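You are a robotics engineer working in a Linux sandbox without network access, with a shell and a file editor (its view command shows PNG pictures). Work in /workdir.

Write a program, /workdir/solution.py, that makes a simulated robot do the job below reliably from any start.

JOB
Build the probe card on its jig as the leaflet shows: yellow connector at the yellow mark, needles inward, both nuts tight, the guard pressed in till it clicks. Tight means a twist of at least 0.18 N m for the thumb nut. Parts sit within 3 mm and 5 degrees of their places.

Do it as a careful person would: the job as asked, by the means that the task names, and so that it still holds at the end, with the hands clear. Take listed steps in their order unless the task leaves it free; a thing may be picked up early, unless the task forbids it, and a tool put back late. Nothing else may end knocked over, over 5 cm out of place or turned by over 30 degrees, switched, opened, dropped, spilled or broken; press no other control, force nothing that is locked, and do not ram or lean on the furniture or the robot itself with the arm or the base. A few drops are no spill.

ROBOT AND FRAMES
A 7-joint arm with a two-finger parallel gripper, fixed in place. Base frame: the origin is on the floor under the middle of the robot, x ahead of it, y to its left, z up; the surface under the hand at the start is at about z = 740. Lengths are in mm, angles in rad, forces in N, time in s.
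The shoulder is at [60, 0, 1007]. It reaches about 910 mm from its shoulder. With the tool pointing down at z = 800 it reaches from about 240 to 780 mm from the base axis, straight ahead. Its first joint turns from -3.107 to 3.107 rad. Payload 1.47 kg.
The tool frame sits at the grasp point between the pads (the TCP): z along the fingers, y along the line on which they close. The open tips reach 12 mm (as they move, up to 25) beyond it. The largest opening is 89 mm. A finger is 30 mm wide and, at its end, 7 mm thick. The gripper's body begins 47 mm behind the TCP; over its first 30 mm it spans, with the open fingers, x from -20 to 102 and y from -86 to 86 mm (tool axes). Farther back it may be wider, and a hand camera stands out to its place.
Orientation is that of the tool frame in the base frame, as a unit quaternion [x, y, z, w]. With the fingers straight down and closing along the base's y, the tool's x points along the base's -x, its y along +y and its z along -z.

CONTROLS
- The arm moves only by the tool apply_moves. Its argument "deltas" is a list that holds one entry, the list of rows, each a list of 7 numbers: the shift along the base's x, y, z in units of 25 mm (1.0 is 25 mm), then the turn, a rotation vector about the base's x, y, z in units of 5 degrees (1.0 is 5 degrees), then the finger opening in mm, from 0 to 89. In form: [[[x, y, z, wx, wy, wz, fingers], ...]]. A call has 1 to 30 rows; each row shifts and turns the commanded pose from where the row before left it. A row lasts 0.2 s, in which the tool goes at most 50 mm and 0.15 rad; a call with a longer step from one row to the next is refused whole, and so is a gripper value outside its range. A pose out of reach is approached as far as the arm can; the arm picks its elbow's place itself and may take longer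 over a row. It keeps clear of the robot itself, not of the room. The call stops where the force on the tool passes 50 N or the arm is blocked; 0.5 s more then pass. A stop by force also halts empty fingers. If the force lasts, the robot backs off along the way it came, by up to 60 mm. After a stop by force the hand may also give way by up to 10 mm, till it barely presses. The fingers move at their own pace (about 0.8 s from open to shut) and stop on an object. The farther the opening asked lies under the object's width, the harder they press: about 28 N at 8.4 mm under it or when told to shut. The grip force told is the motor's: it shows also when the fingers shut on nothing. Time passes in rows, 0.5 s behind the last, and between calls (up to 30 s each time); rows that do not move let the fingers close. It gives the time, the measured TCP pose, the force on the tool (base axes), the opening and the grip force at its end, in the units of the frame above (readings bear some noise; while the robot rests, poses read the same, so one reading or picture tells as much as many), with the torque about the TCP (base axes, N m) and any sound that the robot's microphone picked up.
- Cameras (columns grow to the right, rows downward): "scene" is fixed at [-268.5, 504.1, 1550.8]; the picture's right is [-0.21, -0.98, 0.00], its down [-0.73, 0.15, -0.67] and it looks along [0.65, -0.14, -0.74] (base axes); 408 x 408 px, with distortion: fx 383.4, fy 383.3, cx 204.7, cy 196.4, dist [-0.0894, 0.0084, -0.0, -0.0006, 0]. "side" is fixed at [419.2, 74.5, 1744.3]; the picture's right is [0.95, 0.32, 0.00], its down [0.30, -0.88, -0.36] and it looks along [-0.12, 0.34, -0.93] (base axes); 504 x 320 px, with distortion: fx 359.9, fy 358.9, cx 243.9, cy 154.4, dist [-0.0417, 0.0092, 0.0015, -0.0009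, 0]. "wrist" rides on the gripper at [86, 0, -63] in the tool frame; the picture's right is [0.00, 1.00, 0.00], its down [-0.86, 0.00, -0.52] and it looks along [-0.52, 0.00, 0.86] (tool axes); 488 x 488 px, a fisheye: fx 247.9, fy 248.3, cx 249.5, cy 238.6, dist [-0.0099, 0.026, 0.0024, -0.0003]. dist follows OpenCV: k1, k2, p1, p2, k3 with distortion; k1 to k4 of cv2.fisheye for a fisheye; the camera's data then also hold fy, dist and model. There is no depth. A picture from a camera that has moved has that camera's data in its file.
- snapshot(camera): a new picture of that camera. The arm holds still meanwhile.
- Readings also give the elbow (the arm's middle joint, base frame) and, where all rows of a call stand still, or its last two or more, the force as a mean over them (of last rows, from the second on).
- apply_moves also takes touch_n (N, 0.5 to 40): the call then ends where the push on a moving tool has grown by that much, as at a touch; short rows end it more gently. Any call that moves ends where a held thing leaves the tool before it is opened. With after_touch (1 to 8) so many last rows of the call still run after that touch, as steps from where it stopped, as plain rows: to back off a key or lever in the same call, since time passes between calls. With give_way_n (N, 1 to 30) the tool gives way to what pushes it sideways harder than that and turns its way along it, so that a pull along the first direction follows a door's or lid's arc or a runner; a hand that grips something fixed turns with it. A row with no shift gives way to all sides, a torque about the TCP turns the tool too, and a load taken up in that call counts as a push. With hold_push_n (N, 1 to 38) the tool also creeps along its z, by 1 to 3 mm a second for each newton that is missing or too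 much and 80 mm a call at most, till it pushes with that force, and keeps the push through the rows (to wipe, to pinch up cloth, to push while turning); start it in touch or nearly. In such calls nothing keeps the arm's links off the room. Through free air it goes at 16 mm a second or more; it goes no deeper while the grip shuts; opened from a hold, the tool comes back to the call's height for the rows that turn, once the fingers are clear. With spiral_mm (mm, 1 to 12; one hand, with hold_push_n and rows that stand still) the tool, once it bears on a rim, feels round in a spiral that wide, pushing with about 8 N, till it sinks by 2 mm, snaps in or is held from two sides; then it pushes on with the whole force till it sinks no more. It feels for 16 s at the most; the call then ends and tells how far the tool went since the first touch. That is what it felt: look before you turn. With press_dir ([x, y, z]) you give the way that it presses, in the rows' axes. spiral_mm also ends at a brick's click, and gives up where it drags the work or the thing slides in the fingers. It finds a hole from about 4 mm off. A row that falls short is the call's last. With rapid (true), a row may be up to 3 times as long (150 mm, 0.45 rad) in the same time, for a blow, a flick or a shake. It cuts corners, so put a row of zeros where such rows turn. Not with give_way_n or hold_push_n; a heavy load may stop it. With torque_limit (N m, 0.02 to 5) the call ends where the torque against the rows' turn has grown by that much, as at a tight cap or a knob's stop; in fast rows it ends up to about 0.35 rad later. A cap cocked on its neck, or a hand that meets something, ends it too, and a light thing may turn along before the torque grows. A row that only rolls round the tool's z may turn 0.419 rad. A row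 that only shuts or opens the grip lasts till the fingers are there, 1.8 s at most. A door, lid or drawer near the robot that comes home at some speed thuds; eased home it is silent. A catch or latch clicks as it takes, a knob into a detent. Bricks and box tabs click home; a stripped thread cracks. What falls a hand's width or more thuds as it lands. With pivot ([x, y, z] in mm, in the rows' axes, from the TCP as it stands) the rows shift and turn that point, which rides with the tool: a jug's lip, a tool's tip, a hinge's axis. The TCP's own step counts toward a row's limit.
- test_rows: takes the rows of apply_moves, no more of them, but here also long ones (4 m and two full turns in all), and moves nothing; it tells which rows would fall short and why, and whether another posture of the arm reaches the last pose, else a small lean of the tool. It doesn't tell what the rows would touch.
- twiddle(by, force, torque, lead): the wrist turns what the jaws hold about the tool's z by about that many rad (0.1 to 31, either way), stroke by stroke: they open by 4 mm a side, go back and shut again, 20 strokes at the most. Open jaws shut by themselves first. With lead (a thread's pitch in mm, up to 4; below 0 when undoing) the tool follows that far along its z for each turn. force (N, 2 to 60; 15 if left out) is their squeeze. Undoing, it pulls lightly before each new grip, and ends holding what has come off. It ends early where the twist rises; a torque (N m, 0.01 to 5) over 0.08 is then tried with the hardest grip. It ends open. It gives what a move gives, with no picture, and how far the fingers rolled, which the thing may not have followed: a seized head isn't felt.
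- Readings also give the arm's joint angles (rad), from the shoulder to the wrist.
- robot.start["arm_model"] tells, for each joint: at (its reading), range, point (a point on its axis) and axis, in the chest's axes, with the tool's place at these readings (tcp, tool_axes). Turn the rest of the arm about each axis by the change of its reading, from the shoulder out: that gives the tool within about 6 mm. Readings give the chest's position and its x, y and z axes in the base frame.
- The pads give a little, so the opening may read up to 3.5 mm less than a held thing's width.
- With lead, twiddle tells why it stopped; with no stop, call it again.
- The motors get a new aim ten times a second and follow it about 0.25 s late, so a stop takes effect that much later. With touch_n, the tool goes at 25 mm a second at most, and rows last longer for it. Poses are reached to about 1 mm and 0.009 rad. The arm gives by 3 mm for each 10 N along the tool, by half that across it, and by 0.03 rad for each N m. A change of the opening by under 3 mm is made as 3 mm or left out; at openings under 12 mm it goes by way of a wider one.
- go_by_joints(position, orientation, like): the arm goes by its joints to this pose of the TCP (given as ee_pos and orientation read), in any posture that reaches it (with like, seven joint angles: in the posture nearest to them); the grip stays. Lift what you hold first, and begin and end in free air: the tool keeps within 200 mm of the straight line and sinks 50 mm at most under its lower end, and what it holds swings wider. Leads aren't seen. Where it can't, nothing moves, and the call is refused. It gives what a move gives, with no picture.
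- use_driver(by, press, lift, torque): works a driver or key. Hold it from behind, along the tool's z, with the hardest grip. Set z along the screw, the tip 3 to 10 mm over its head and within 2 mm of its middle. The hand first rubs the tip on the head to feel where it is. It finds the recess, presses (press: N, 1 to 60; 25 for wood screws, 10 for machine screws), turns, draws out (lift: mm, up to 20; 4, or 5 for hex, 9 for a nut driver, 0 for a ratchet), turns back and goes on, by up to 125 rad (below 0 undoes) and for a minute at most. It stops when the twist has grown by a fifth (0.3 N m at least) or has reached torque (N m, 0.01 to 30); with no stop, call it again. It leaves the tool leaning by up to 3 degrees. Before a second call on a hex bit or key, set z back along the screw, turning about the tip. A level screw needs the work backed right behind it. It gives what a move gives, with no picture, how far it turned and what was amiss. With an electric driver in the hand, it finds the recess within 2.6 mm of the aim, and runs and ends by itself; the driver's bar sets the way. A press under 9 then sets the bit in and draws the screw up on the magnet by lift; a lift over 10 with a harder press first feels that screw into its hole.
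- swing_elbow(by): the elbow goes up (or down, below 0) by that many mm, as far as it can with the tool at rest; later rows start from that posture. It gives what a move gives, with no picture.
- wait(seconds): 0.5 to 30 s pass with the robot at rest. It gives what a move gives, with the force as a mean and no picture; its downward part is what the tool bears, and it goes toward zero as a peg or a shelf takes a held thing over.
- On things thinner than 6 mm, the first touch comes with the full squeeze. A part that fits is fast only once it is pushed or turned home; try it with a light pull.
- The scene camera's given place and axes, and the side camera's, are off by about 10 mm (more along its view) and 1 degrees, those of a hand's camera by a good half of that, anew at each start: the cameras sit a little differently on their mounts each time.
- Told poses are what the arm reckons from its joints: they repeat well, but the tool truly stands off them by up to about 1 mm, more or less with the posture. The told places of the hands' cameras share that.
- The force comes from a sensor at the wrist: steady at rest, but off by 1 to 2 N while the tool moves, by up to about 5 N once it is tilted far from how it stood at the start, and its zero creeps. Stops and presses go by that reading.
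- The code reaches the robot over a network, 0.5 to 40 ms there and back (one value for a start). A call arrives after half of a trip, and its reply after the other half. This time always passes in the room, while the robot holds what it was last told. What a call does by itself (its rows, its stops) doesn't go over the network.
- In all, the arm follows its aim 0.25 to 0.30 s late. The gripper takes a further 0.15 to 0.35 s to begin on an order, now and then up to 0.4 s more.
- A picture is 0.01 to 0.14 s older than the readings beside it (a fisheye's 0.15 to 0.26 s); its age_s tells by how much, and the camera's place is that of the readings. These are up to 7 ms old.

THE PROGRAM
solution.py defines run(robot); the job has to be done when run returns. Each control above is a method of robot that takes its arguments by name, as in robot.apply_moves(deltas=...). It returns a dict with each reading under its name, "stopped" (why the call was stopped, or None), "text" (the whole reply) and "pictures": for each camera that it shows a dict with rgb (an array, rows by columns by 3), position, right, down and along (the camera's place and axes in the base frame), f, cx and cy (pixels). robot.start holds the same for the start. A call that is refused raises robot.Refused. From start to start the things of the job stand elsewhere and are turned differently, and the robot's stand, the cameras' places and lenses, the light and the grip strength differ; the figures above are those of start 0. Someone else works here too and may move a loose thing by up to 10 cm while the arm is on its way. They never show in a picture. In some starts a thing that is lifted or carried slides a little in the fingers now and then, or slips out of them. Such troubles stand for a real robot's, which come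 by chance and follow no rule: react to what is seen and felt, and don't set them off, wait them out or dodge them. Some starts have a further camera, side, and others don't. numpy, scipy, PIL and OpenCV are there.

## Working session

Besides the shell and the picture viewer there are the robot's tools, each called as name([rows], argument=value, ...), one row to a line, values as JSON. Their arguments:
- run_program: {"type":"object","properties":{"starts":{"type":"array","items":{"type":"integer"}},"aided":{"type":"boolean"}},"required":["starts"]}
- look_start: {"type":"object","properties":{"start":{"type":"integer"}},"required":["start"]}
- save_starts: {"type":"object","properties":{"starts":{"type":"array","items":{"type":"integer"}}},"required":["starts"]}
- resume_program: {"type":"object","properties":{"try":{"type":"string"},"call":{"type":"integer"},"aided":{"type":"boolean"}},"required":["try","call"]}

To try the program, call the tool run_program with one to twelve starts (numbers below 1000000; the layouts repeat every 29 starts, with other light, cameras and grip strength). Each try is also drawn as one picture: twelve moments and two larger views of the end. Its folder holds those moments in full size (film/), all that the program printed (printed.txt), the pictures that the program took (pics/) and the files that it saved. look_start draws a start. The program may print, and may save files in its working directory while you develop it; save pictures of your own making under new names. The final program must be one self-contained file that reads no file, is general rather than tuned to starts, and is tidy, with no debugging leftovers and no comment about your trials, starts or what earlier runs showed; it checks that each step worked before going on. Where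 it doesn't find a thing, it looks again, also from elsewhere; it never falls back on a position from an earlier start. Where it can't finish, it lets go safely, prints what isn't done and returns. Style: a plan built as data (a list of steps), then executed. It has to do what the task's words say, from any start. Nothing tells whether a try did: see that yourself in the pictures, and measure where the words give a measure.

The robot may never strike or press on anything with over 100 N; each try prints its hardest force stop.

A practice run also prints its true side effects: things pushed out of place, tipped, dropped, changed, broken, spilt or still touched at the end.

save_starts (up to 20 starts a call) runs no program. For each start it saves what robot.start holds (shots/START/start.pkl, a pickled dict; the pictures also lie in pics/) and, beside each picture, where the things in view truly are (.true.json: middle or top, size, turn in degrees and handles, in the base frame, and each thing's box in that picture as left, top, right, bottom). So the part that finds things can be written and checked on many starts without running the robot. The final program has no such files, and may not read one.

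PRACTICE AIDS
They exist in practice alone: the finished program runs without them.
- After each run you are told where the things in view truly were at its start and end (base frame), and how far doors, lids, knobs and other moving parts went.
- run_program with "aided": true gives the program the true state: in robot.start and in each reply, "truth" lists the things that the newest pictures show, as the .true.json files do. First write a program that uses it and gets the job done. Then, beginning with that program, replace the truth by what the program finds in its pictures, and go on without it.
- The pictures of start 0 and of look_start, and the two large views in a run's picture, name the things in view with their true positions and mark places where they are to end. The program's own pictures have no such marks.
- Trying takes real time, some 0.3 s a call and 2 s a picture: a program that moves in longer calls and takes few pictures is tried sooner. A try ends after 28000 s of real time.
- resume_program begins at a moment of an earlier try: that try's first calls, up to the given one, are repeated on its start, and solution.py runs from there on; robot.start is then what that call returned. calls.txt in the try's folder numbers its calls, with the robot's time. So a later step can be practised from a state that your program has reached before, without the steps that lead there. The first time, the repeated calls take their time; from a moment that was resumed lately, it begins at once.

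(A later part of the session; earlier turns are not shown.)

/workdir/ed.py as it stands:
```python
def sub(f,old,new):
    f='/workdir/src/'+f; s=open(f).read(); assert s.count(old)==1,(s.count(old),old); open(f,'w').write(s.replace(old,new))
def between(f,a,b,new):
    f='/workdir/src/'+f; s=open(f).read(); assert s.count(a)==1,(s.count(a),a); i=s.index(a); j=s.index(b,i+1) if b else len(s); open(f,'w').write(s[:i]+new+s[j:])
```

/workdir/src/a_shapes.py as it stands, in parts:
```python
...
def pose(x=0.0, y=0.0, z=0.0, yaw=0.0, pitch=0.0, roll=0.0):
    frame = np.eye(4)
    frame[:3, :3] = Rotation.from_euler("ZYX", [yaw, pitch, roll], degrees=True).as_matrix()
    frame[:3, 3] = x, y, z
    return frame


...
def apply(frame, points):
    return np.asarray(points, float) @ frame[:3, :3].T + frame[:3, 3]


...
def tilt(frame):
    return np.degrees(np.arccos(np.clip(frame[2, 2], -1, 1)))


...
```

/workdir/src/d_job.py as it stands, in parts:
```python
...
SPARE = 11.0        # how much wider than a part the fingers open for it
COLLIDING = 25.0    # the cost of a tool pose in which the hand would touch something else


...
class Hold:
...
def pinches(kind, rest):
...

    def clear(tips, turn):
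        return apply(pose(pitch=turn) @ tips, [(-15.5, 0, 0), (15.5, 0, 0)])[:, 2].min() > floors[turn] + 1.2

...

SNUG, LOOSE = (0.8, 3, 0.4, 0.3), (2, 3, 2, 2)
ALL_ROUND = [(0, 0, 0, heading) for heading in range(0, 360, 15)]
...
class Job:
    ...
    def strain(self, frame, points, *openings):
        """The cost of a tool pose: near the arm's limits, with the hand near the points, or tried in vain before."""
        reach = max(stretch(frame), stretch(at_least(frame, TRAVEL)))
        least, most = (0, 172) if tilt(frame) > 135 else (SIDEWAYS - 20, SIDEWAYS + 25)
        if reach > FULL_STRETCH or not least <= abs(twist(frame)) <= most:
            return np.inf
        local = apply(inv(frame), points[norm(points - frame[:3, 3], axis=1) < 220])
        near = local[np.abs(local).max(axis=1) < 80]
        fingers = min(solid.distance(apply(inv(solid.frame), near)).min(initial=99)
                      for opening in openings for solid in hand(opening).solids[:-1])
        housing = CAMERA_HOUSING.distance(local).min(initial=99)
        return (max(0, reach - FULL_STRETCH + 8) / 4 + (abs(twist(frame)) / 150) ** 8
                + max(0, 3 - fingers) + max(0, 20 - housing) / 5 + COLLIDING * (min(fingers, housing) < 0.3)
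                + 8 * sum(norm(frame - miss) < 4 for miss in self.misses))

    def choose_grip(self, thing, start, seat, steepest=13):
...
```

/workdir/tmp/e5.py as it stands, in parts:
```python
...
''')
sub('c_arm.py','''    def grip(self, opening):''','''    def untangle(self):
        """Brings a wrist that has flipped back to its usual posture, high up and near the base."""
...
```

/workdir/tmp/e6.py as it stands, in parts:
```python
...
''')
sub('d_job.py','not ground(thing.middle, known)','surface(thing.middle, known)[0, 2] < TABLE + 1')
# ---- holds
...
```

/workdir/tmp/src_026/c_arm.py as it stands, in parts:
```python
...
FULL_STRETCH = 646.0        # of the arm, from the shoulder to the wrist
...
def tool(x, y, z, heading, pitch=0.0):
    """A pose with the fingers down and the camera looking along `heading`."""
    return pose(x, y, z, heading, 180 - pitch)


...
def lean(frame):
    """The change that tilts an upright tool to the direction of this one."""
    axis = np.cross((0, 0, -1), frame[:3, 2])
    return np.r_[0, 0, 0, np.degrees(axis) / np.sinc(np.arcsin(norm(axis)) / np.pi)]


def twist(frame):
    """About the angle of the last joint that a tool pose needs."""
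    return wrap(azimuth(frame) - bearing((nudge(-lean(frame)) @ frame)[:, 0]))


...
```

```bash
cd /workdir && export PYTHONPATH=.:$PYTHONPATH && python3 - <<'E'
from ed import *
between('d_job.py','    def clear(tips, turn):','SNUG, LOOSE','''    def overhang(tips, turn):
        """How much nearer to the table the tips come than they should, with the part turned so."""
        return max(0, floors[turn] + 1.2 - apply(pose(pitch=turn) @ tips, [(-15.5, 0, 0), (15.5, 0, 0)])[:, 2].min())

    for way, pitch, shift, depth in product((1, -1), (-65, -15, 0, 12, 25), range(-20, 21, 2), range(-4, 13, 2)):
        tips = tool(0, 0, 0, 90 - 90 * way, pitch) @ pose(x=shift, z=depth)
        x, _, z = apply(inv(tips), core).T
        bite = np.mean(np.clip((15.5 - abs(x)) / 3, 0, 1) * np.clip(-z / 2, 0, 1))
        if bite > 0.06 and not overhang(tips, 0):
            cost = 1 / bite + abs(shift) / 12 + abs(pitch) / 15
            yield cost + 20, tips, 0
            if rest.turn and -66 < pitch - way * rest.turn < 26 and overhang(tips, rest.turn) < 5:
                yield cost + 1.5 * overhang(tips, rest.turn), tips, rest.turn


''')
sub('d_job.py','''        if reach > FULL_STRETCH or not least <= abs(twist(frame)) <= most:''','''        if reach > FULL_STRETCH or tilt(frame) < 110 or not least <= abs(twist(frame)) <= most:''')
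sub('d_job.py','''        return (max(0, reach - FULL_STRETCH + 8) / 4 + (abs(twist(frame)) / 150) ** 8
                + max(0, 3 - fingers) + max(0, 20 - housing) / 5 + COLLIDING * (min(fingers, housing) < 0.3)
                + 8 * sum(norm(frame - miss) < 4 for miss in self.misses))
''','''        room = min(fingers, housing)
        return (max(0, reach - FULL_STRETCH + 8) / 4 + (abs(twist(frame)) / 150) ** 8
                + max(0, 3 - fingers) + max(0, 20 - housing) / 5 + (25 - 10 * room) * (room < 0.3)
                + 8 * sum(norm(frame - miss) < 4 for miss in self.misses))
''')
sub('d_job.py','''COLLIDING = 25.0    # the cost of a tool pose in which the hand would touch something else
''','')
sub('c_arm.py','np.arcsin(norm(axis))','np.arcsin(min(1, norm(axis)))')
E
python3 tmp/o5.py 2>&1 | grep -v -i "gimbal\|return np.r_\| 130 " | cut -c1-190; grep -n "examine\|strays" runs/026_start4/log.txt | sed -n 4,6p | cut -c1-80; python3 seg.py 026_start4 160 171 | cut -c1-120
```

```text
026_start1 260
   take pitch -1 roll -0 tw 9 open 29.0 strain 0.8 core in tips [10.  0. -2.] | leave pitch 0 tw -86 at [281. 457. 768.] part z [0.5  0.87 0.01] x_z 0.00 1.1s
026_start2 159
   take pitch 25 roll 0 tw 65 open 23 strain 3.3 core in tips [ 0. -0.  4.] | leave pitch -65 tw 88 at [176. 482. 767.] part z [0.17 0.99 0.  ] x_z -1.00 0.5s
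026_start3 116
   take pitch -58 roll 20 tw -86 open 23 strain 5.1 core in tips [-12.   0.   4.] | leave pitch 25 tw -82 at [164. 501. 776.] part z [ 0.33  0.94 -0.  ] x_z -1.00 1.8s
026_start4 148
   take pitch -0 roll 0 tw -112 open 29.0 strain 38.9 core in tips [ 8.  0. -2.] | leave pitch 12 tw 85 at [218. 453. 771.] part z [-0.25 -0.96  0.16] x_z 0.00 4.4s
026_start5 329
   take pitch -0 roll 0 tw -50 open 29.0 strain 0.1 core in tips [16.  0. -2.] | leave pitch 0 tw 87 at [ 90. 471. 768.] part z [-0.01 -1.    0.01] x_z -0.00 1.3s
026_start5 581
   take pitch -6 roll 0 tw 3 open 30.5 strain 29.8 core in tips [-4.  0.  2.] | leave pitch 0 tw 85 at [527. 177. 773.] part z [-0.1  -0.05 -0.99] x_z -0.08 49.0s
026_start2 116
   take pitch 21 roll -0 tw 113 open 21.0 strain 1.4 core in tips [0. 0. 4.] | leave pitch 12 tw 84 at [208. 476. 778.] part z [-0.03 -0.14  0.99] x_z 0.00 7.2s
red probe [ 0.  0. 90.] 0   take pitch 25 roll 0 tw -125 open 29.0 strain 1.2 core in tips [-0.  0.  4.] | leave pitch -65 tw -88 at [519. 158. 767.] part z [-0.96 -0.29  0.  ] x_z -1.00 0.3
red probe [  0.   0. -90.] 0   take pitch 25 roll 0 tw -124 open 29.0 strain 1.2 core in tips [-0.  0.  4.] | leave pitch -65 tw -88 at [518. 157. 767.] part z [0.96 0.29 0.  ] x_z -1.00 0.3
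red probe [  0.   0. 180.] 0   take pitch 25 roll 0 tw -125 open 21.0 strain 0.2 core in tips [ 0. -0.  2.] | leave pitch -65 tw -88 at [518. 159. 766.] part z [-0.29  0.96 -0.  ] x_z -1.00 
red probe [180.  90.   0.] 0   take pitch 25 roll 0 tw -123 open 21.0 strain 0.2 core in tips [-6.  0.  2.] | leave pitch -65 tw -88 at [517. 162. 766.] part z [0. 0. 1.] x_z 0.00 0.5s
thumb nut [180.   0. 180.] 0   take pitch -65 roll -0 tw 71 open 36.5 strain 2.8 core in tips [-12.   0.  -0.] | leave pitch 25 tw 83 at [474. 151. 770.] part z [-0.46  0.89 -0.  ] x_z 0.97 
thumb nut [  0. -90.   0.] 0   take pitch 25 roll 0 tw -123 open 36.5 strain 1.8 core in tips [-6.  0. -2.] | leave pitch -65 tw -87 at [516. 165. 766.] part z [-0.  0.  1.] x_z -0.00 1.0s
thumb nut [  0. -43.   0.] 0   take pitch 0 roll 0 tw -124 open 36.5 strain 0.2 core in tips [-8.  0. -4.] | leave pitch -43 tw -86 at [468. 160. 771.] part z [0. 0. 1.] x_z -0.00 2.5s
guard [180. -27. 180.] 0   take pitch 25 roll 0 tw -125 open 85.0 strain 0.2 core in tips [ 0.  0. -4.] | leave pitch -65 tw -87 at [469. 156. 780.] part z [-0.27  0.85  0.45] x_z 0.89 3.7s
guard [180.   0. 180.] 0   take pitch 25 roll 0 tw -95 open 85.0 strain 0.0 core in tips [-0.  0. -4.] | leave pitch -65 tw -87 at [469. 156. 784.] part z [-0.3   0.95 -0.  ] x_z 0.87 5.1s
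226:  strays white probe near [548.65 370.03 812.61] 1.2s [555.59 358.6  770.05]
230:  strays white probe near [555.59 358.6  770.05] 0.1s [554.92 359.12 765.98]
231:  examine 19.0s ('white probe', np.float64(0.91), array([549.51, 351.65, 764
 #161 a11 p[607.3, 155.8, 920.0] w20.1 F[0.1, 0.2, 0.4]
 take_stock 0.0s
 strays white probe near [548.65 370.03 812.61] 1.2s [555.59 358.6 770.05] [448.65 334.03 758. ] [480.65 418.03 758. ]
 #163 a17 p[555.1, 358.9, 844.6] w20.1 F[0.2, 0.4, 0.3]
 #165 a17 p[555.3, 359.1, 844.4] w20.1 F[-0.1, 0.2, 0.1]
 #167 a17 p[555.3, 358.9, 844.5] w20.1 F[-0.1, 0.2, 0.2]
 strays white probe near [555.59 358.6 770.05] 0.1s [554.92 359.12 765.98]
 examine 19.0s (white probe, np.float64(0.91), array([549.51, 351.65, 764.62, -32.93, 12.18, -81.04]), tilt, 81, elev, n
 #169 a26 p[555.4, 359.0, 835.4] w28.8 F[0.0, 0.2, 0.4]
 grasp white probe [ -4.75 -21.72 12.85 -12.04 -1.88 -98.77] twist 69
 #170 a1 p[555.4, 359.1, 811.8] w28.8 F[0.3, 0.3, 0.4]
 #171 a5 {touch_n: 5} p[555.6, 359.5, 799.9] w28.8 F[-0.2, 0.1, 0.8] STOP5 the force on
white probe 1: the fingers met something over the white probe
```

```bash
cd /workdir && export PYTHONPATH=.:$PYTHONPATH && python3 ov.py 026_start4 3 160,170,340,350 164r 166r 168r
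```

```text
(no output)
```

View /workdir/tmp/a.png

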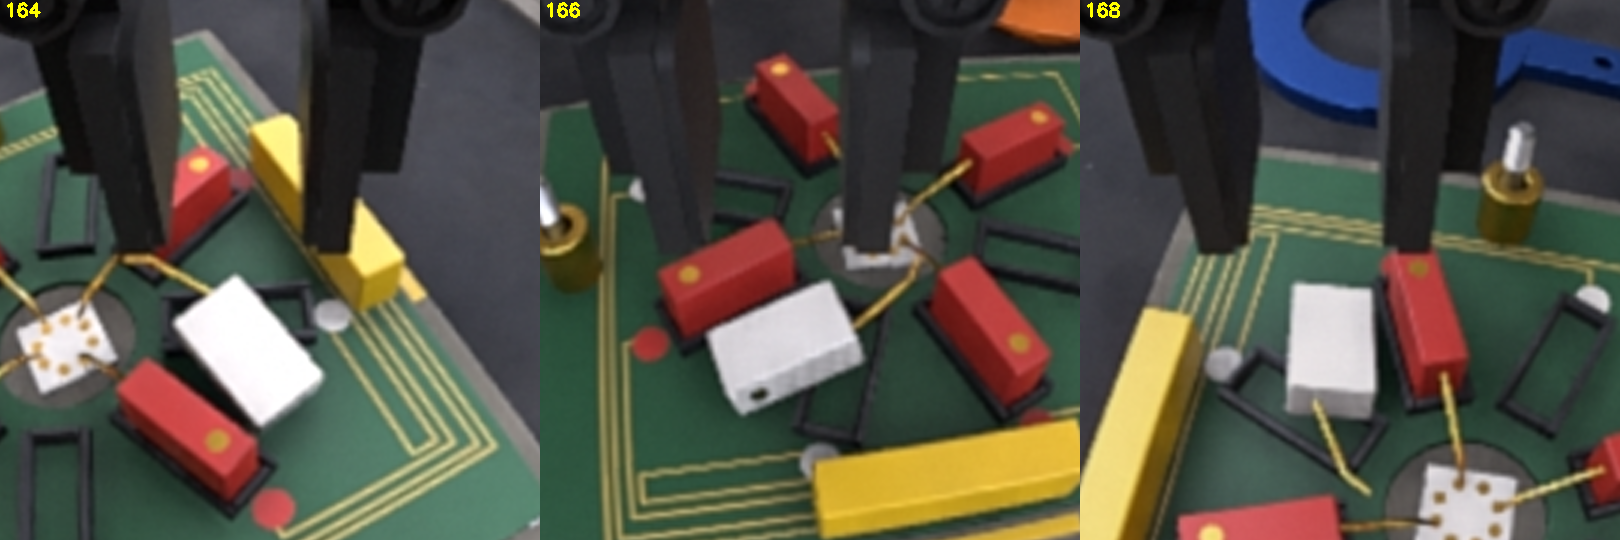

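```bash
cd /workdir && wc -l src/*.py && cat src/d_job.py
```

```text
  284 src/a_shapes.py
  226 src/b_vision.py
  142 src/c_arm.py
  572 src/d_job.py
  110 src/z_debug.py
 1334 total
# ---------------------------------------------------------------- the plan

SPARE = 11.0        # how much wider than a part the fingers open for it


@dataclass(eq=False)
class Rest:
    """A way in which a part comes to lie, such that the fingers can close on it along the y axis."""
    pose: np.ndarray
    width: float
    turn: float = 0.0   # about that axis, that takes it toward upright


@dataclass(eq=False)
class Hold:
    """The ways to hold a kind of part."""
    grips: list         # pairs of a cost and a tool pose in the upright part's frame
    width: float        # what the fingers read when they hold it
    slack: tuple        # how far it may sit off its expected place in the fingers
    core: tuple = ()    # the bounds of the region that the fingers may pinch when it has fallen
    rests: tuple = (Rest(pose(), 0),)


def grips(spots, lowest, pitches):
    """Grips at the spots (cost, x, y, heading) that keep the tips above `lowest`."""
    return [(cost + abs(pitch) / 10,
             tool(x, y, lowest + 15 * abs(np.sin(np.radians(pitch))), heading, pitch) @ pose(z=-finger_length(0)))
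            for cost, x, y, heading in spots for pitch in pitches]


def pinches(kind, rest):
    """Yields the ways to pinch a part at rest: a cost, the tips' pose from the core's middle, and a turn.

    Those that cannot set it down turned toward upright cost more: they only take it to where the hand has room.
    """
    bounds = np.array(HOLDS[kind].core)
    centred = rest.pose @ pose(*-bounds.mean(axis=0))
    core = apply(centred, list(product(*np.linspace(*bounds, 9).T)))
    floors = {turn: apply(pose(pitch=turn) @ centred, kind.edges[:, 0])[:, 2].min() for turn in (0, rest.turn)}

    def overhang(tips, turn):
        """How much nearer to the table the tips come than they should, with the part turned so."""
        return max(0, floors[turn] + 1.2 - apply(pose(pitch=turn) @ tips, [(-15.5, 0, 0), (15.5, 0, 0)])[:, 2].min())

    for way, pitch, shift, depth in product((1, -1), (-65, -15, 0, 12, 25), range(-20, 21, 2), range(-4, 13, 2)):
        tips = tool(0, 0, 0, 90 - 90 * way, pitch) @ pose(x=shift, z=depth)
        x, _, z = apply(inv(tips), core).T
        bite = np.mean(np.clip((15.5 - abs(x)) / 3, 0, 1) * np.clip(-z / 2, 0, 1))
        if bite > 0.06 and not overhang(tips, 0):
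            cost = 1 / bite + abs(shift) / 12 + abs(pitch) / 15
            yield cost + 20, tips, 0
            if rest.turn and -66 < pitch - way * rest.turn < 26 and overhang(tips, rest.turn) < 5:
                yield cost + 1.5 * overhang(tips, rest.turn), tips, rest.turn


SNUG, LOOSE = (0.8, 3, 0.4, 0.3), (2, 3, 2, 2)
ALL_ROUND = [(0, 0, 0, heading) for heading in range(0, 360, 15)]
PROBE_HOLD = Hold(grips([(0, 0, 0, 0), (0, 0, 0, 180)], 7.5, (0, -6, 6, -12, 12)), 10, SNUG,
                  core=((-14, -4, 1), (14, 4, 17)),
                  rests=(Rest(pose(), 10), Rest(pose(roll=90), 18, 90), Rest(pose(roll=-90), 18, 90),
                         Rest(pose(roll=180), 10, 90), Rest(pose(yaw=180, pitch=90), 10, 90)))
HOLDS = {
    BOARD: Hold(grips([(abs(skew) / 15, x, 0, side + skew) for x in (-80, 80) for side in (90, -90)
                       for skew in range(-45, 46, 15)], 5, (0, -6, -12, -18, -24, 6, 12)), 14.5, LOOSE),
    RING: Hold(grips([(0, *apply(pose(yaw=half + angle), (40.8, 0, 0))[:2], half + angle + side)
                      for half in (0, 180) for angle in range(45, 136, 15) for side in (90, -90)],
                     1.5, (0, -6, -12, -18, -24, 6, 12)), 22.5, LOOSE),
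    GUARD: Hold(grips(ALL_ROUND, 14, (0,)), 17, SNUG, core=((0, 0, 8), (0, 0, 12)),
                rests=(Rest(pose(), 74), Rest(pose(pitch=-153), 74, 90), Rest(pose(pitch=180), 74, 90))),
    NUT: Hold(grips(ALL_ROUND, 5.5, (0,)), 25.5, SNUG, core=((0, 0, 6.5), (0, 0, 14.3)),
              rests=(Rest(pose(), 25.5), Rest(pose(pitch=180), 25.5, 90), Rest(pose(pitch=-90), 25.5, 90),
                     Rest(pose(pitch=-43), 25.5, 43))),
    RED_PROBE: PROBE_HOLD,
    WHITE_PROBE: PROBE_HOLD,
}


@dataclass(eq=False)
class Step:
    title: str
    kind: Kind
    base: Kind          # the part in whose frame the seat is given
    seat: np.ndarray
    entry: float        # the height over the seat at which the part meets its guides
    push: float         # the most that is needed to slide it down them
    finish: str = "let_go"
    stop: float = 0.0   # the height over the seat at which it stops before it is finished


PLAN = [
    Step("board onto the studs", BOARD, JIG, pose(z=14), entry=38.3, push=10),
    *[Step(f"red probe {n}", RED_PROBE, BOARD, at, entry=5, push=4) for n, at in enumerate(RED_POCKETS, 1)],
    *[Step(f"white probe {n}", WHITE_PROBE, BOARD, at, entry=5, push=4) for n, at in enumerate(WHITE_POCKETS, 1)],
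    Step("clamp ring onto the studs", RING, BOARD, pose(z=21), entry=17.3, push=8),
    *[Step(f"thumb nut {n}", NUT, BOARD, at @ pose(z=29.2), entry=9.1, push=6, finish="tighten", stop=6.1)
      for n, at in enumerate(STUDS, 1)],
    Step("guard into the ring", GUARD, RING, pose(z=2.3), entry=6.5, push=5, finish="press", stop=0.9),
]
ATTEMPTS = 9


# ---------------------------------------------------------------- doing it

def transfer(thing, source, target):
    source.remove(thing)
    target.append(thing)


class Job:
    def __init__(self, robot):
        self.robot, self.arm = robot, Arm(robot)
        self.fixed = []         # the jig, the leaflet and the parts fitted so far
        self.loose = []         # the parts that are known to lie ready
        self.unseen = []        # the parts that have to be looked for, each where it was last
        self.part = None        # the one among them that was last taken
        self.held = None        # that part while it is in the fingers, posed in the tool frame
        self.taken_at = None    # the tool pose in which it was taken
        self.misses = []        # the tool poses in which the fingers failed to get a part
        self.spots = []         # places on the mat

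    def placed(self, kind):
        return next(thing for thing in self.fixed if thing.kind is kind)

    def seat_of(self, step):
        return self.placed(step.base).pose @ step.seat

    def besides(self, thing=None):
        return [other for other in self.fixed + self.loose if other is not thing]

    def obstacles(self, thing=None):
        """Points on the edges of the things other than this one, and on the surfaces round it."""
        others = self.besides(thing)
        around = [surface(thing.middle, others, 40 + int(thing.kind.radius))] if thing else []
        return np.concatenate([other.points for other in others] + around)

    def carried(self):
        return Thing(self.held.kind, self.arm.pose @ self.held.pose)

    def over_jig(self, x, y, height, angle):
        return twisted(apply(self.placed(JIG).pose, (x, y, height)), angle)

    # ------------------------------------------------------------ finding things

    def likely_jigs(self):
        """Yields what looks like the jig from where the arm stands, then from places round it."""
        view = View(self.robot.start["pictures"]["wrist"], self.arm.mount, [Thing(hand(89), self.arm.pose)])
        first = azimuth(self.arm.pose)
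        for swing in (0, -35, 35, -70, 70, -15, 15, None):
            for place in view.patches(JIG, 14):
                jig = search(view, JIG, pose(*place[:2], TABLE), (), NEAR_TABLE)
                x, y, z = jig.pose[:3, 3]
                if jig.support > 0.8 and abs(z - TABLE) < 25 and norm((x, y) - SHOULDER[:2]) < 780:
                    yield Thing(JIG, pose(x, y, TABLE, bearing(jig.pose[:, 0])))
            if swing is not None:
                with suppress(self.robot.Refused):
                    self.arm.unfold(twisted(SHOULDER + apply(pose(yaw=first + swing), (480, 0, 0)), 100))
                self.arm.move(opening=20, rest=4)
                view = self.arm.look()

    def calibrate(self):
        """Finds the hand camera's true mount and the jig's exact place from views all round the jig."""
        jig, views, sightings = self.placed(JIG), [], []
        rough, marks = jig.pose, JIG.edges[::20, 0]
        self.arm.unfold(self.over_jig(0, -60, 220, 135))
        for x, y, height, angle in ((0, -60, 220, 135), (30, -10, 110, 135), (25, -10, 150, 45),
                                    (-25, -25, 110, -45), (-30, -10, 150, -135)):
            self.arm.travel(self.over_jig(x, y, height, angle), opening=20)
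            views.append(self.arm.look())
            seen = search(views[-1], JIG, jig.pose, (), NEAR_TABLE, turns=(-3, 0, 3))
            if seen.support < 0.75:
                if not sightings or len(views) - len(sightings) > 1:
                    raise Setback("the jig does not show where it was expected")
                continue
            shown = views[-1].shows(views[-1].project(apply(seen.pose, marks)))
            sightings.append((views[-1], marks[shown], views[-1].project(apply(seen.pose, marks[shown]))))

            def misfit(change):
                return np.concatenate([
                    view.project(apply(rough @ nudge(change[6:]), points), view.told @ nudge(change)) - pixels
                    for view, points, pixels in sightings]).ravel() / 2

            change = solve(misfit, np.zeros(12), (8, 8, 8, 0.7, 0.7, 0.7, 30, 30, 0.01, 0.03, 0.03, 5), 50)
            self.arm.mount, jig.pose = nudge(change), rough @ nudge(change[6:])
        for view in views:
            view.pose = view.told @ self.arm.mount
        return views

    def find_jig(self):
        for jig in self.likely_jigs():
            self.fixed = [jig]
            try:
                return self.calibrate()
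            except (Setback, self.robot.Refused):
                self.arm.move(at_least(self.arm.aim, TABLE + 220))
        raise Setback("the jig was not found")

    def find_leaflet(self, views):
        jig = self.placed(JIG)
        found = [search(view, LEAFLET, jig.pose @ pose(x, 190), [jig], (40, 0.2, 0.7, 10), range(-24, 25, 4))
                 for view in views for x in (-150, -50, 50)]
        leaflet = max(found, key=lambda thing: thing.support)
        if leaflet.support > 0.5:
            self.fixed.append(leaflet)

    def survey(self, angles):
        """Looks over the mat from three places, with the camera turned each of the given ways."""
        views = []
        for angle, way in zip(angles, (1, -1)):
            for x in (210, 0, -210):
                self.arm.travel(self.over_jig(way * x, -70, 180, angle), opening=20)
                views.append(self.arm.look())
        return views

    def take_stock(self, views, kinds, least):
        """Finds the unseen parts that stand on the mat; each has to show in two of the views."""
        to_jig = inv(self.placed(JIG).pose)
        for kind in kinds:
            wanted, known, found = [thing for thing in self.unseen if thing.kind is kind], self.besides(), []
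            hints = [(view, place) for view in views if wanted for place in view.patches(kind, len(wanted) + 3)]
            for view, place in sorted(hints, key=lambda hint: norm(hint[0].pose[:3, 3] - hint[1])):
                good = [thing for thing in found if thing.support > 0.75]
                if len(good) >= len(wanted) or hidden(place, view.pose[:3, 3], known + good):
                    continue
                thing = search(view, kind, pose(*place[:2], TABLE), known)
                if (thing.support > 0.5 and abs(apply(to_jig, thing.middle)[0]) < 420
                        and surface(thing.middle, known)[0, 2] < TABLE + 1):
                    found.append(backed(views, thing, known, 2))
            for thing in sorted(found, key=lambda thing: -thing.support):
                if wanted and thing.support > least and all(apart(thing.pose, other.pose) > 25 for other in self.loose):
                    self.unseen.remove(wanted.pop())
                    self.loose.append(thing)

    def examine(self, kind, place):
        """Finds out from three close views how a part lies at the place."""
        others, points, views = self.besides(), self.obstacles(), []
        above = np.r_[place[:2], max(TRAVEL, place[2] + 65 + kind.patch)]
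        for angle in (110, 0, -110):
            frames = [twisted(above, angle + swing) for swing in (0, 25, -25, 50, -50)]
            self.arm.travel(min(frames, key=lambda frame: round(self.strain(frame, points, 20), 0)), opening=20)
            views.append(self.arm.look())
        places, found = strays(views, kind, others, place, 2 * kind.patch + 10)[:1], []
        for place, rest in product(places + [place] * (kind.large or not places), HOLDS[kind].rests):
            start = Thing(kind, pose(*place) @ rest.pose @ pose(*-kind.middle))
            drop = start.elevation + TABLE - surface(place, others)[0, 2]
            for view, lower in product(views, (drop,) if -8 < drop < 7 else (drop, min(3, start.elevation))):
                seen = search(view, kind, raised(start.pose, -lower), others, ANY_WAY if kind.large else ON_TABLE)
                found.append(backed(views, fit(views, seen, others, ANY_WAY, (8, 5, 3, 2)), others, 3))
        best = max(found, key=lambda thing: thing.support + 0.04 * (tilt(thing.pose) < 10))
        if best.elevation < 3:
            best.pose = raised(best.pose, -best.elevation)
        return best

    # ------------------------------------------------------------ picking up

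    def strain(self, frame, points, *openings):
        """The cost of a tool pose: near the arm's limits, with the hand near the points, or tried in vain before."""
        reach = max(stretch(frame), stretch(at_least(frame, TRAVEL)))
        least, most = (0, 172) if tilt(frame) > 135 else (SIDEWAYS - 20, SIDEWAYS + 25)
        if reach > FULL_STRETCH or tilt(frame) < 110 or not least <= abs(twist(frame)) <= most:
            return np.inf
        local = apply(inv(frame), points[norm(points - frame[:3, 3], axis=1) < 220])
        near = local[np.abs(local).max(axis=1) < 80]
        fingers = min(solid.distance(apply(inv(solid.frame), near)).min(initial=99)
                      for opening in openings for solid in hand(opening).solids[:-1])
        housing = CAMERA_HOUSING.distance(local).min(initial=99)
        room = min(fingers, housing)
        return (max(0, reach - FULL_STRETCH + 8) / 4 + (abs(twist(frame)) / 150) ** 8
                + max(0, 3 - fingers) + max(0, 20 - housing) / 5 + (25 - 10 * room) * (room < 0.3)
                + 8 * sum(norm(frame - miss) < 4 for miss in self.misses))

    def choose_grip(self, thing, start, seat, steepest=13):
        """The cheapest way to take the thing from the start to the seat: cost, grip and the turn of the seat."""
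        hold, points, options = HOLDS[thing.kind], self.obstacles(thing), []
        for cost, grip in hold.grips:
< truncated lines 282-303 >
...kes the loose thing, after a close look, in a way that suits the seat. Returns the turn of the seat."""
        kind, width = thing.kind, HOLDS[thing.kind].width
        transfer(thing, self.loose, self.unseen)
        for _ in range(3):
            cost, grip, turn = self.choose_grip(thing, thing.pose, seat, steepest)
            if cost == np.inf:
                raise Setback(f"the {kind.name} cannot be reached")
            self.arm.travel(at_least(raised(thing.pose @ grip, 35), TRAVEL - 10), opening=width + SPARE)
            seen = search(self.arm.look(), kind, thing.pose, self.fixed)
            if seen.support < CONFIRMED:
                raise Setback(f"the {kind.name} is not where it was seen")
            before, thing.pose = thing.pose, kind.turned_like(seen.pose, thing.pose)
            change = difference(before, thing.pose)
            if norm(change[:3]) < 8 and norm(change[3:]) < 12:
                break
        self.grasp(thing, thing.pose @ grip, width)
        return turn

    def bring_nearer(self, thing, seat):
        """Moves a thing that no one grip takes to its seat to a free place on the mat from which one does."""
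        points, outline = np.concatenate([other.points for other in self.besides(thing)]), thing.kind.edges[:, 0]
        room = block(UNKNOWN, *zip(outline.min(axis=0) - (0, 0, 50), outline.max(axis=0) + (0, 0, 100)))
        places = [moved(thing.pose, np.r_[share * (spot - thing.middle)[:2], 0, 0, 0, yaw])
                  for spot, share, yaw in product(self.spots, (0.06, 0.15, 0.4, 1), range(0, 360, 30))]
        free = [(place, gap) for place in places if (gap := room.distance(apply(inv(place), points)).min()) > 12]

        def drawback(place, gap):
            return (max(0, 40 - gap) / 10 + apart(thing.pose, place) / 200
                    + self.choose_grip(thing, thing.pose, place, 30)[0] + self.choose_grip(thing, place, seat)[0])

        place, _ = min(free[::1 + len(free) // 50], key=lambda option: drawback(*option), default=(seat, 0))
        place = place @ self.take(thing, place, 30)
        self.set_down(place @ inv(self.held.pose))
        thing.pose = place
        transfer(thing, self.unseen, self.loose)

    def pick(self, step):
        """Takes the handiest loose part for the step. Returns the turn of its seat."""
        seat = self.seat_of(step)
        costs = {thing: self.choose_grip(thing, thing.pose, seat)[0] - 10 * thing.support - thing.elevation
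                 for thing in self.loose if thing.kind is step.kind}
        if not costs:
            raise Setback(f"no {step.kind.name} lies ready")
        thing = min(costs, key=costs.get)
        if costs[thing] == np.inf:
            self.bring_nearer(thing, seat)
        return self.take(thing, seat)

    # ------------------------------------------------------------ putting in

    def carry(self, goal):
        """Takes the held part to the goal, as low as the things beneath allow. A large one is turned in the open."""
        arm, stops = self.arm, [self.arm.aim, goal]
        if self.held.kind.large and abs(twist(goal) - twist(arm.aim)) > 20:
            x = np.clip(apply(inv(self.placed(JIG).pose), arm.pose[:3, 3])[0], -80, 80)
            stops[1:1] = [self.over_jig(x, -110, 50, twist(frame)) for frame in stops]
        frames = [frame for pair in zip(stops, stops[1:]) for frame in route(*pair, 17)]

        def cells(points):
            return tuple(np.clip(points[:, :2] // 5 + 200, 0, 399).astype(int).T)

        relief, points = np.full((400, 400), TABLE + 18), self.obstacles()
        np.maximum.at(relief, cells(points), points[:, 2])
        relief = maximum_filter(relief, 5) + 10 + 0.1 * self.held.kind.radius
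        load = np.r_[self.held.points, hand(arm.reply["width"]).edges[:, 0], CAMERA_HOUSING.edges(5)[:, 0]]
        needs = [frame[2, 3] + np.max(relief[cells(apply(frame, load))] - apply(frame, load)[:, 2])
                 for frame in frames]
        frames = [raised(frame, min(max(needs[:n + 2]), max(needs[max(n - 1, 0):])) - frame[2, 3])
                  for n, frame in enumerate(frames)]
        arm.follow(frames[0], *frames, frames[-1], goal, step=18)

    def seat_in(self, view, step, part):
        """Where the view shows the step's seat."""
        base = self.placed(step.base)
        seen = fit([view], base, [part, *self.besides(base)], IN_PLACE)
        return (seen if seen.support > 0.5 else base).pose @ step.seat

    def sight(self, step):
        """Measures, in one picture, the seat and the part in the fingers, which may have slid down."""
        view, part = self.arm.look(), self.carried()
        fits = [fit([view], Thing(part.kind, raised(part.pose, -slide)), self.besides(), HOLDS[part.kind].slack,
                    (7, 4, 2.5, 1.5)) for slide in (0, 4, 8)]
        if part.kind.large and max(thing.support for thing in fits) < 0.5:
            fits.append(search(view, part.kind, part.pose, self.besides(), ANY_WAY, range(-16, 17, 4)))
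        part = max(fits, key=lambda thing: thing.support + 0.05 * (thing is fits[0]))
        if part.support < 0.2 or not self.arm.holding:
            raise Setback(f"the {step.kind.name} does not show in the fingers")
        self.held.pose = inv(self.arm.pose) @ part.pose
        if tilt(part.pose) > 8:
            raise Setback(f"the {step.kind.name} hangs askew")
        return self.seat_in(view, step, part)

    @staticmethod
    def sits(part, seat, above=0.0):
        error = difference(part.kind.turned_like(seat, part.pose), part.pose)
        return norm(error[:2]) < 2.2 and error[2] < above + 1.5 and norm(error[3:]) < 4

    def insert(self, step, turn):
        """Lines the held part up over its seat and lowers it in, feeling round for the way if it bears on a rim."""
        arm = self.arm
        if self.sits(self.carried(), self.seat_of(step), step.stop):
            return
        self.carry(raised(self.seat_of(step) @ turn @ inv(self.held.pose), step.entry + 7))
        for _ in range(6):
            goal = self.sight(step) @ turn @ inv(self.held.pose)
            error, hover = difference(arm.pose, goal), raised(goal, step.entry + 5)
            if norm(error[:2]) > 2.5 or norm(error[3:]) > 1.5:
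                arm.move(at_least(arm.aim, hover[2, 3]), hover, step=6, rest=3)
                continue
            arm.move(raised(goal, step.entry + 2.5), step=6)
            arm.move(raised(goal, -3), step=2, touch_n=step.push)
            arm.move(rest=2)
            if arm.pose[2, 3] > goal[2, 3] + step.stop + 0.8:
                arm.move(rest=3, hold_push_n=8, spiral_mm=2.5)
            if arm.pose[2, 3] < goal[2, 3] + step.stop + 2.2:
                return
            arm.move(at_least(arm.aim, hover[2, 3]), step=6, rest=3)
        raise Setback(f"the {step.kind.name} does not go into its place")

    def let_go(self, width=0.0):
        self.part.pose, self.held = self.carried().pose, None
        if self.arm.reply["finger_force"] > 5:
            self.arm.grip(max(width, self.arm.reply["width"]) + SPARE)

    def tighten(self):
        """Turns the held nut till the twist rises to well over what counts as tight."""
        for torque in (0.26,) * 6 + (0.21,) * 3:
            reply = self.arm.note(self.robot.twiddle(by=30, force=15, torque=torque, lead=1.0))
            self.arm.opening = reply["width"]
            if "torque asked for" in (reply["stopped"] or ""):
                return self.let_go()
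        raise Setback("the thumb nut does not get tight")

    def press(self):
        """Pushes the held part down, harder each time, till it is heard to click."""
        for push in (15, 22, 30, 36):
            self.arm.move(raised(self.arm.aim, -push), step=2, touch_n=push)
            self.arm.move(rest=2)
            if "snap" in self.arm.heard or "click" in self.arm.heard:
                return self.let_go()
        raise Setback(f"the {self.held.kind.name} does not click")

    def check(self, step):
        """Backs off and makes sure that the part just let go of sits in its place."""
        self.arm.travel(at_least(self.arm.aim, TRAVEL + (40 if step.kind.large else 0)))
        view, part = self.arm.look(), self.part
        seat = self.seat_in(view, step, part)
        seen = fit([view], Thing(step.kind, step.kind.turned_like(seat, part.pose)), self.besides(), IN_PLACE)
        if seen.support < 0.5 or not self.sits(seen, seat):
            seen = self.examine(step.kind, part.middle)
            if seen.support < 0.5 or not self.sits(seen, self.seat_of(step)):
                raise Setback(f"the {step.kind.name} is not seen in its place")
        part.pose = seen.pose
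        transfer(part, self.unseen, self.fixed)

    # ------------------------------------------------------------ putting things right

    def set_down(self, goal):
        """Carries the held part toward the goal, lowers it till it bears and lets go of it."""
        with suppress(Setback):
            if self.arm.holding:
                self.carry(raised(goal, 10))
        if self.arm.holding:
            self.arm.move(raised(self.arm.aim, -80), step=3, touch_n=3)
        self.let_go()

    def withdraw(self, height):
        """Puts a part that is still in the fingers back where it was taken, and lifts the hand."""
        if self.held:
            self.set_down(self.taken_at)
        self.arm.move(at_least(self.arm.aim, height))

    def lies_ready(self, thing):
        """Whether the part is about upright, with room for one of its usual grips."""
        hold, points = HOLDS[thing.kind], self.obstacles(thing)
        costs = [self.strain(thing.pose @ grip, points, hold.width + SPARE) for _, grip in hold.grips]
        return not hold.core or tilt(thing.pose) < 35 and (min(costs) < 12 or min(costs) == np.inf)

    def ways_up(self, thing):
        """Yields, for a fallen part: a cost, a tool pose, the part's width, and the tool's lean once it is turned."""
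        hold = HOLDS[thing.kind]
        centre = apply(thing.pose, np.mean(hold.core, axis=0))
        for rest in hold.rests:
            frames = [frame @ inv(rest.pose) for frame in thing.kind.alike(thing.pose, 15)]
            frames = [frame for frame in frames if tilt(frame) < 48]
            for frame, (cost, tips, turn) in product(frames, pinches(thing.kind, rest) if frames else ()):
                yaw, slope, roll = Rotation.from_matrix(frame[:3, :3]).as_euler("ZYX", degrees=True)
                goal = pose(*centre, yaw, slope, roll * (abs(roll) > 10)) @ tips @ pose(z=-finger_length(rest.width))
                yield cost + (abs(slope) + 2 * abs(roll)) / 10, goal, rest.width, pose(pitch=turn) @ tips

    def turn_over(self, thing):
        """Lifts a fallen part in the best of these ways and sets it down in the open."""
        points, best = self.obstacles(thing), (np.inf,)
        for cost, goal, width, leaving in sorted(self.ways_up(thing), key=lambda way: way[0]):
            for spare in (SPARE, 5) if cost < best[0] else ():
                total = cost + (SPARE - spare) / 2 + self.strain(goal, points, width + spare, width - 6)
                best = min(best, (total, goal, width, spare, leaving), key=lambda way: way[0])
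        if best[0] == np.inf:
            raise Setback(f"the fallen {thing.kind.name} cannot be taken")
        _, goal, width, spare, leaving = best
        self.arm.travel(at_least(raised(goal, 35), TRAVEL), opening=width + spare)
        self.grasp(thing, goal, width, leeway=5)
        points = self.obstacles()

        def resting(spot, angle):
            frame = twisted(spot, angle) @ inv(tool(0, 0, 0, bearing(-leaving[:, 0]))) @ leaving
            frame = pose(*spot - apply(frame, self.held.middle)) @ frame
            return raised(frame, -Thing(thing.kind, frame @ self.held.pose).elevation)

        def drawback(frame):
            room, reach = norm(points[:, :2] - frame[:2, 3], axis=1).min(), norm(frame[:2, 3] - SHOULDER[:2])
            return max(0, 130 - room) / 10 + abs(reach - 500) / 40 + self.strain(frame, points, width + SPARE)

        self.set_down(min(starmap(resting, product(self.spots, (SIDEWAYS, -SIDEWAYS))), key=drawback))

    def retrieve(self, missing, views):
        """Looks for an unseen part and stands it up in the open unless it lies ready."""
        kind = missing.kind
        for place in [missing.middle] * kind.large + strays(views, kind, self.besides(), missing.middle, 400):
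            for _ in range(6):
                seen = self.examine(kind, place)
                if seen.support < 0.55 or any(norm(seen.middle - other.middle) < 8
                                              for other in self.besides() if other.kind is kind):
                    break
                missing.pose, missing.support = seen.pose, seen.support
                if self.lies_ready(missing):
                    return transfer(missing, self.unseen, self.loose)
                self.turn_over(missing)
                place = missing.middle

    def recover(self, attempt):
        """Empties the hand, looks over the mat afresh and retrieves the parts that do not lie ready."""
        self.withdraw(TRAVEL)
        self.arm.untangle()
        views = self.survey(((60, -60), (100, -20), (20, -100))[attempt % 3])
        for thing in list(self.loose):
            if backed(views, thing, self.besides(thing), 2).support < 0.45:
                transfer(thing, self.loose, self.unseen)
        self.take_stock(views, (BOARD, RING), 0.8)
        for missing in sorted(self.unseen, key=lambda thing: -thing.kind.radius):
            self.retrieve(missing, views)

    # ------------------------------------------------------------ the whole

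    def prepare(self):
        views = self.find_jig()
        self.find_leaflet(views[:1] + views[-1:])
        self.unseen = [Thing(step.kind, self.placed(JIG).pose @ pose(y=-100)) for step in PLAN]
        self.take_stock(self.survey((-60, 60)) + views, HOLDS, CONFIRMED)
        self.spots = [(first.middle + second.middle) / 2
                      for n, first in enumerate(self.loose) for second in self.loose[n:]]

    def do(self, step):
        self.arm.heard = ""
        for attempt in range(ATTEMPTS):
            try:
                if attempt:
                    self.recover(attempt)
                self.insert(step, self.pick(step))
                getattr(self, step.finish)()
                return self.check(step)
            except (Setback, self.robot.Refused) as setback:
                print(f"{step.title}: {setback}")
        raise Setback(f"given up after {ATTEMPTS} attempts")


def run(robot):
    job, to_do = Job(robot), list(PLAN)
    try:
        job.prepare()
        while to_do:
            job.do(to_do[0])
            to_do.pop(0)
    except (Setback, robot.Refused) as setback:
        print(f"Stopped: {setback}. Not done: {', '.join(step.title for step in to_do)}.")
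    with suppress(Setback, robot.Refused):
        job.withdraw(TABLE + 200)
```

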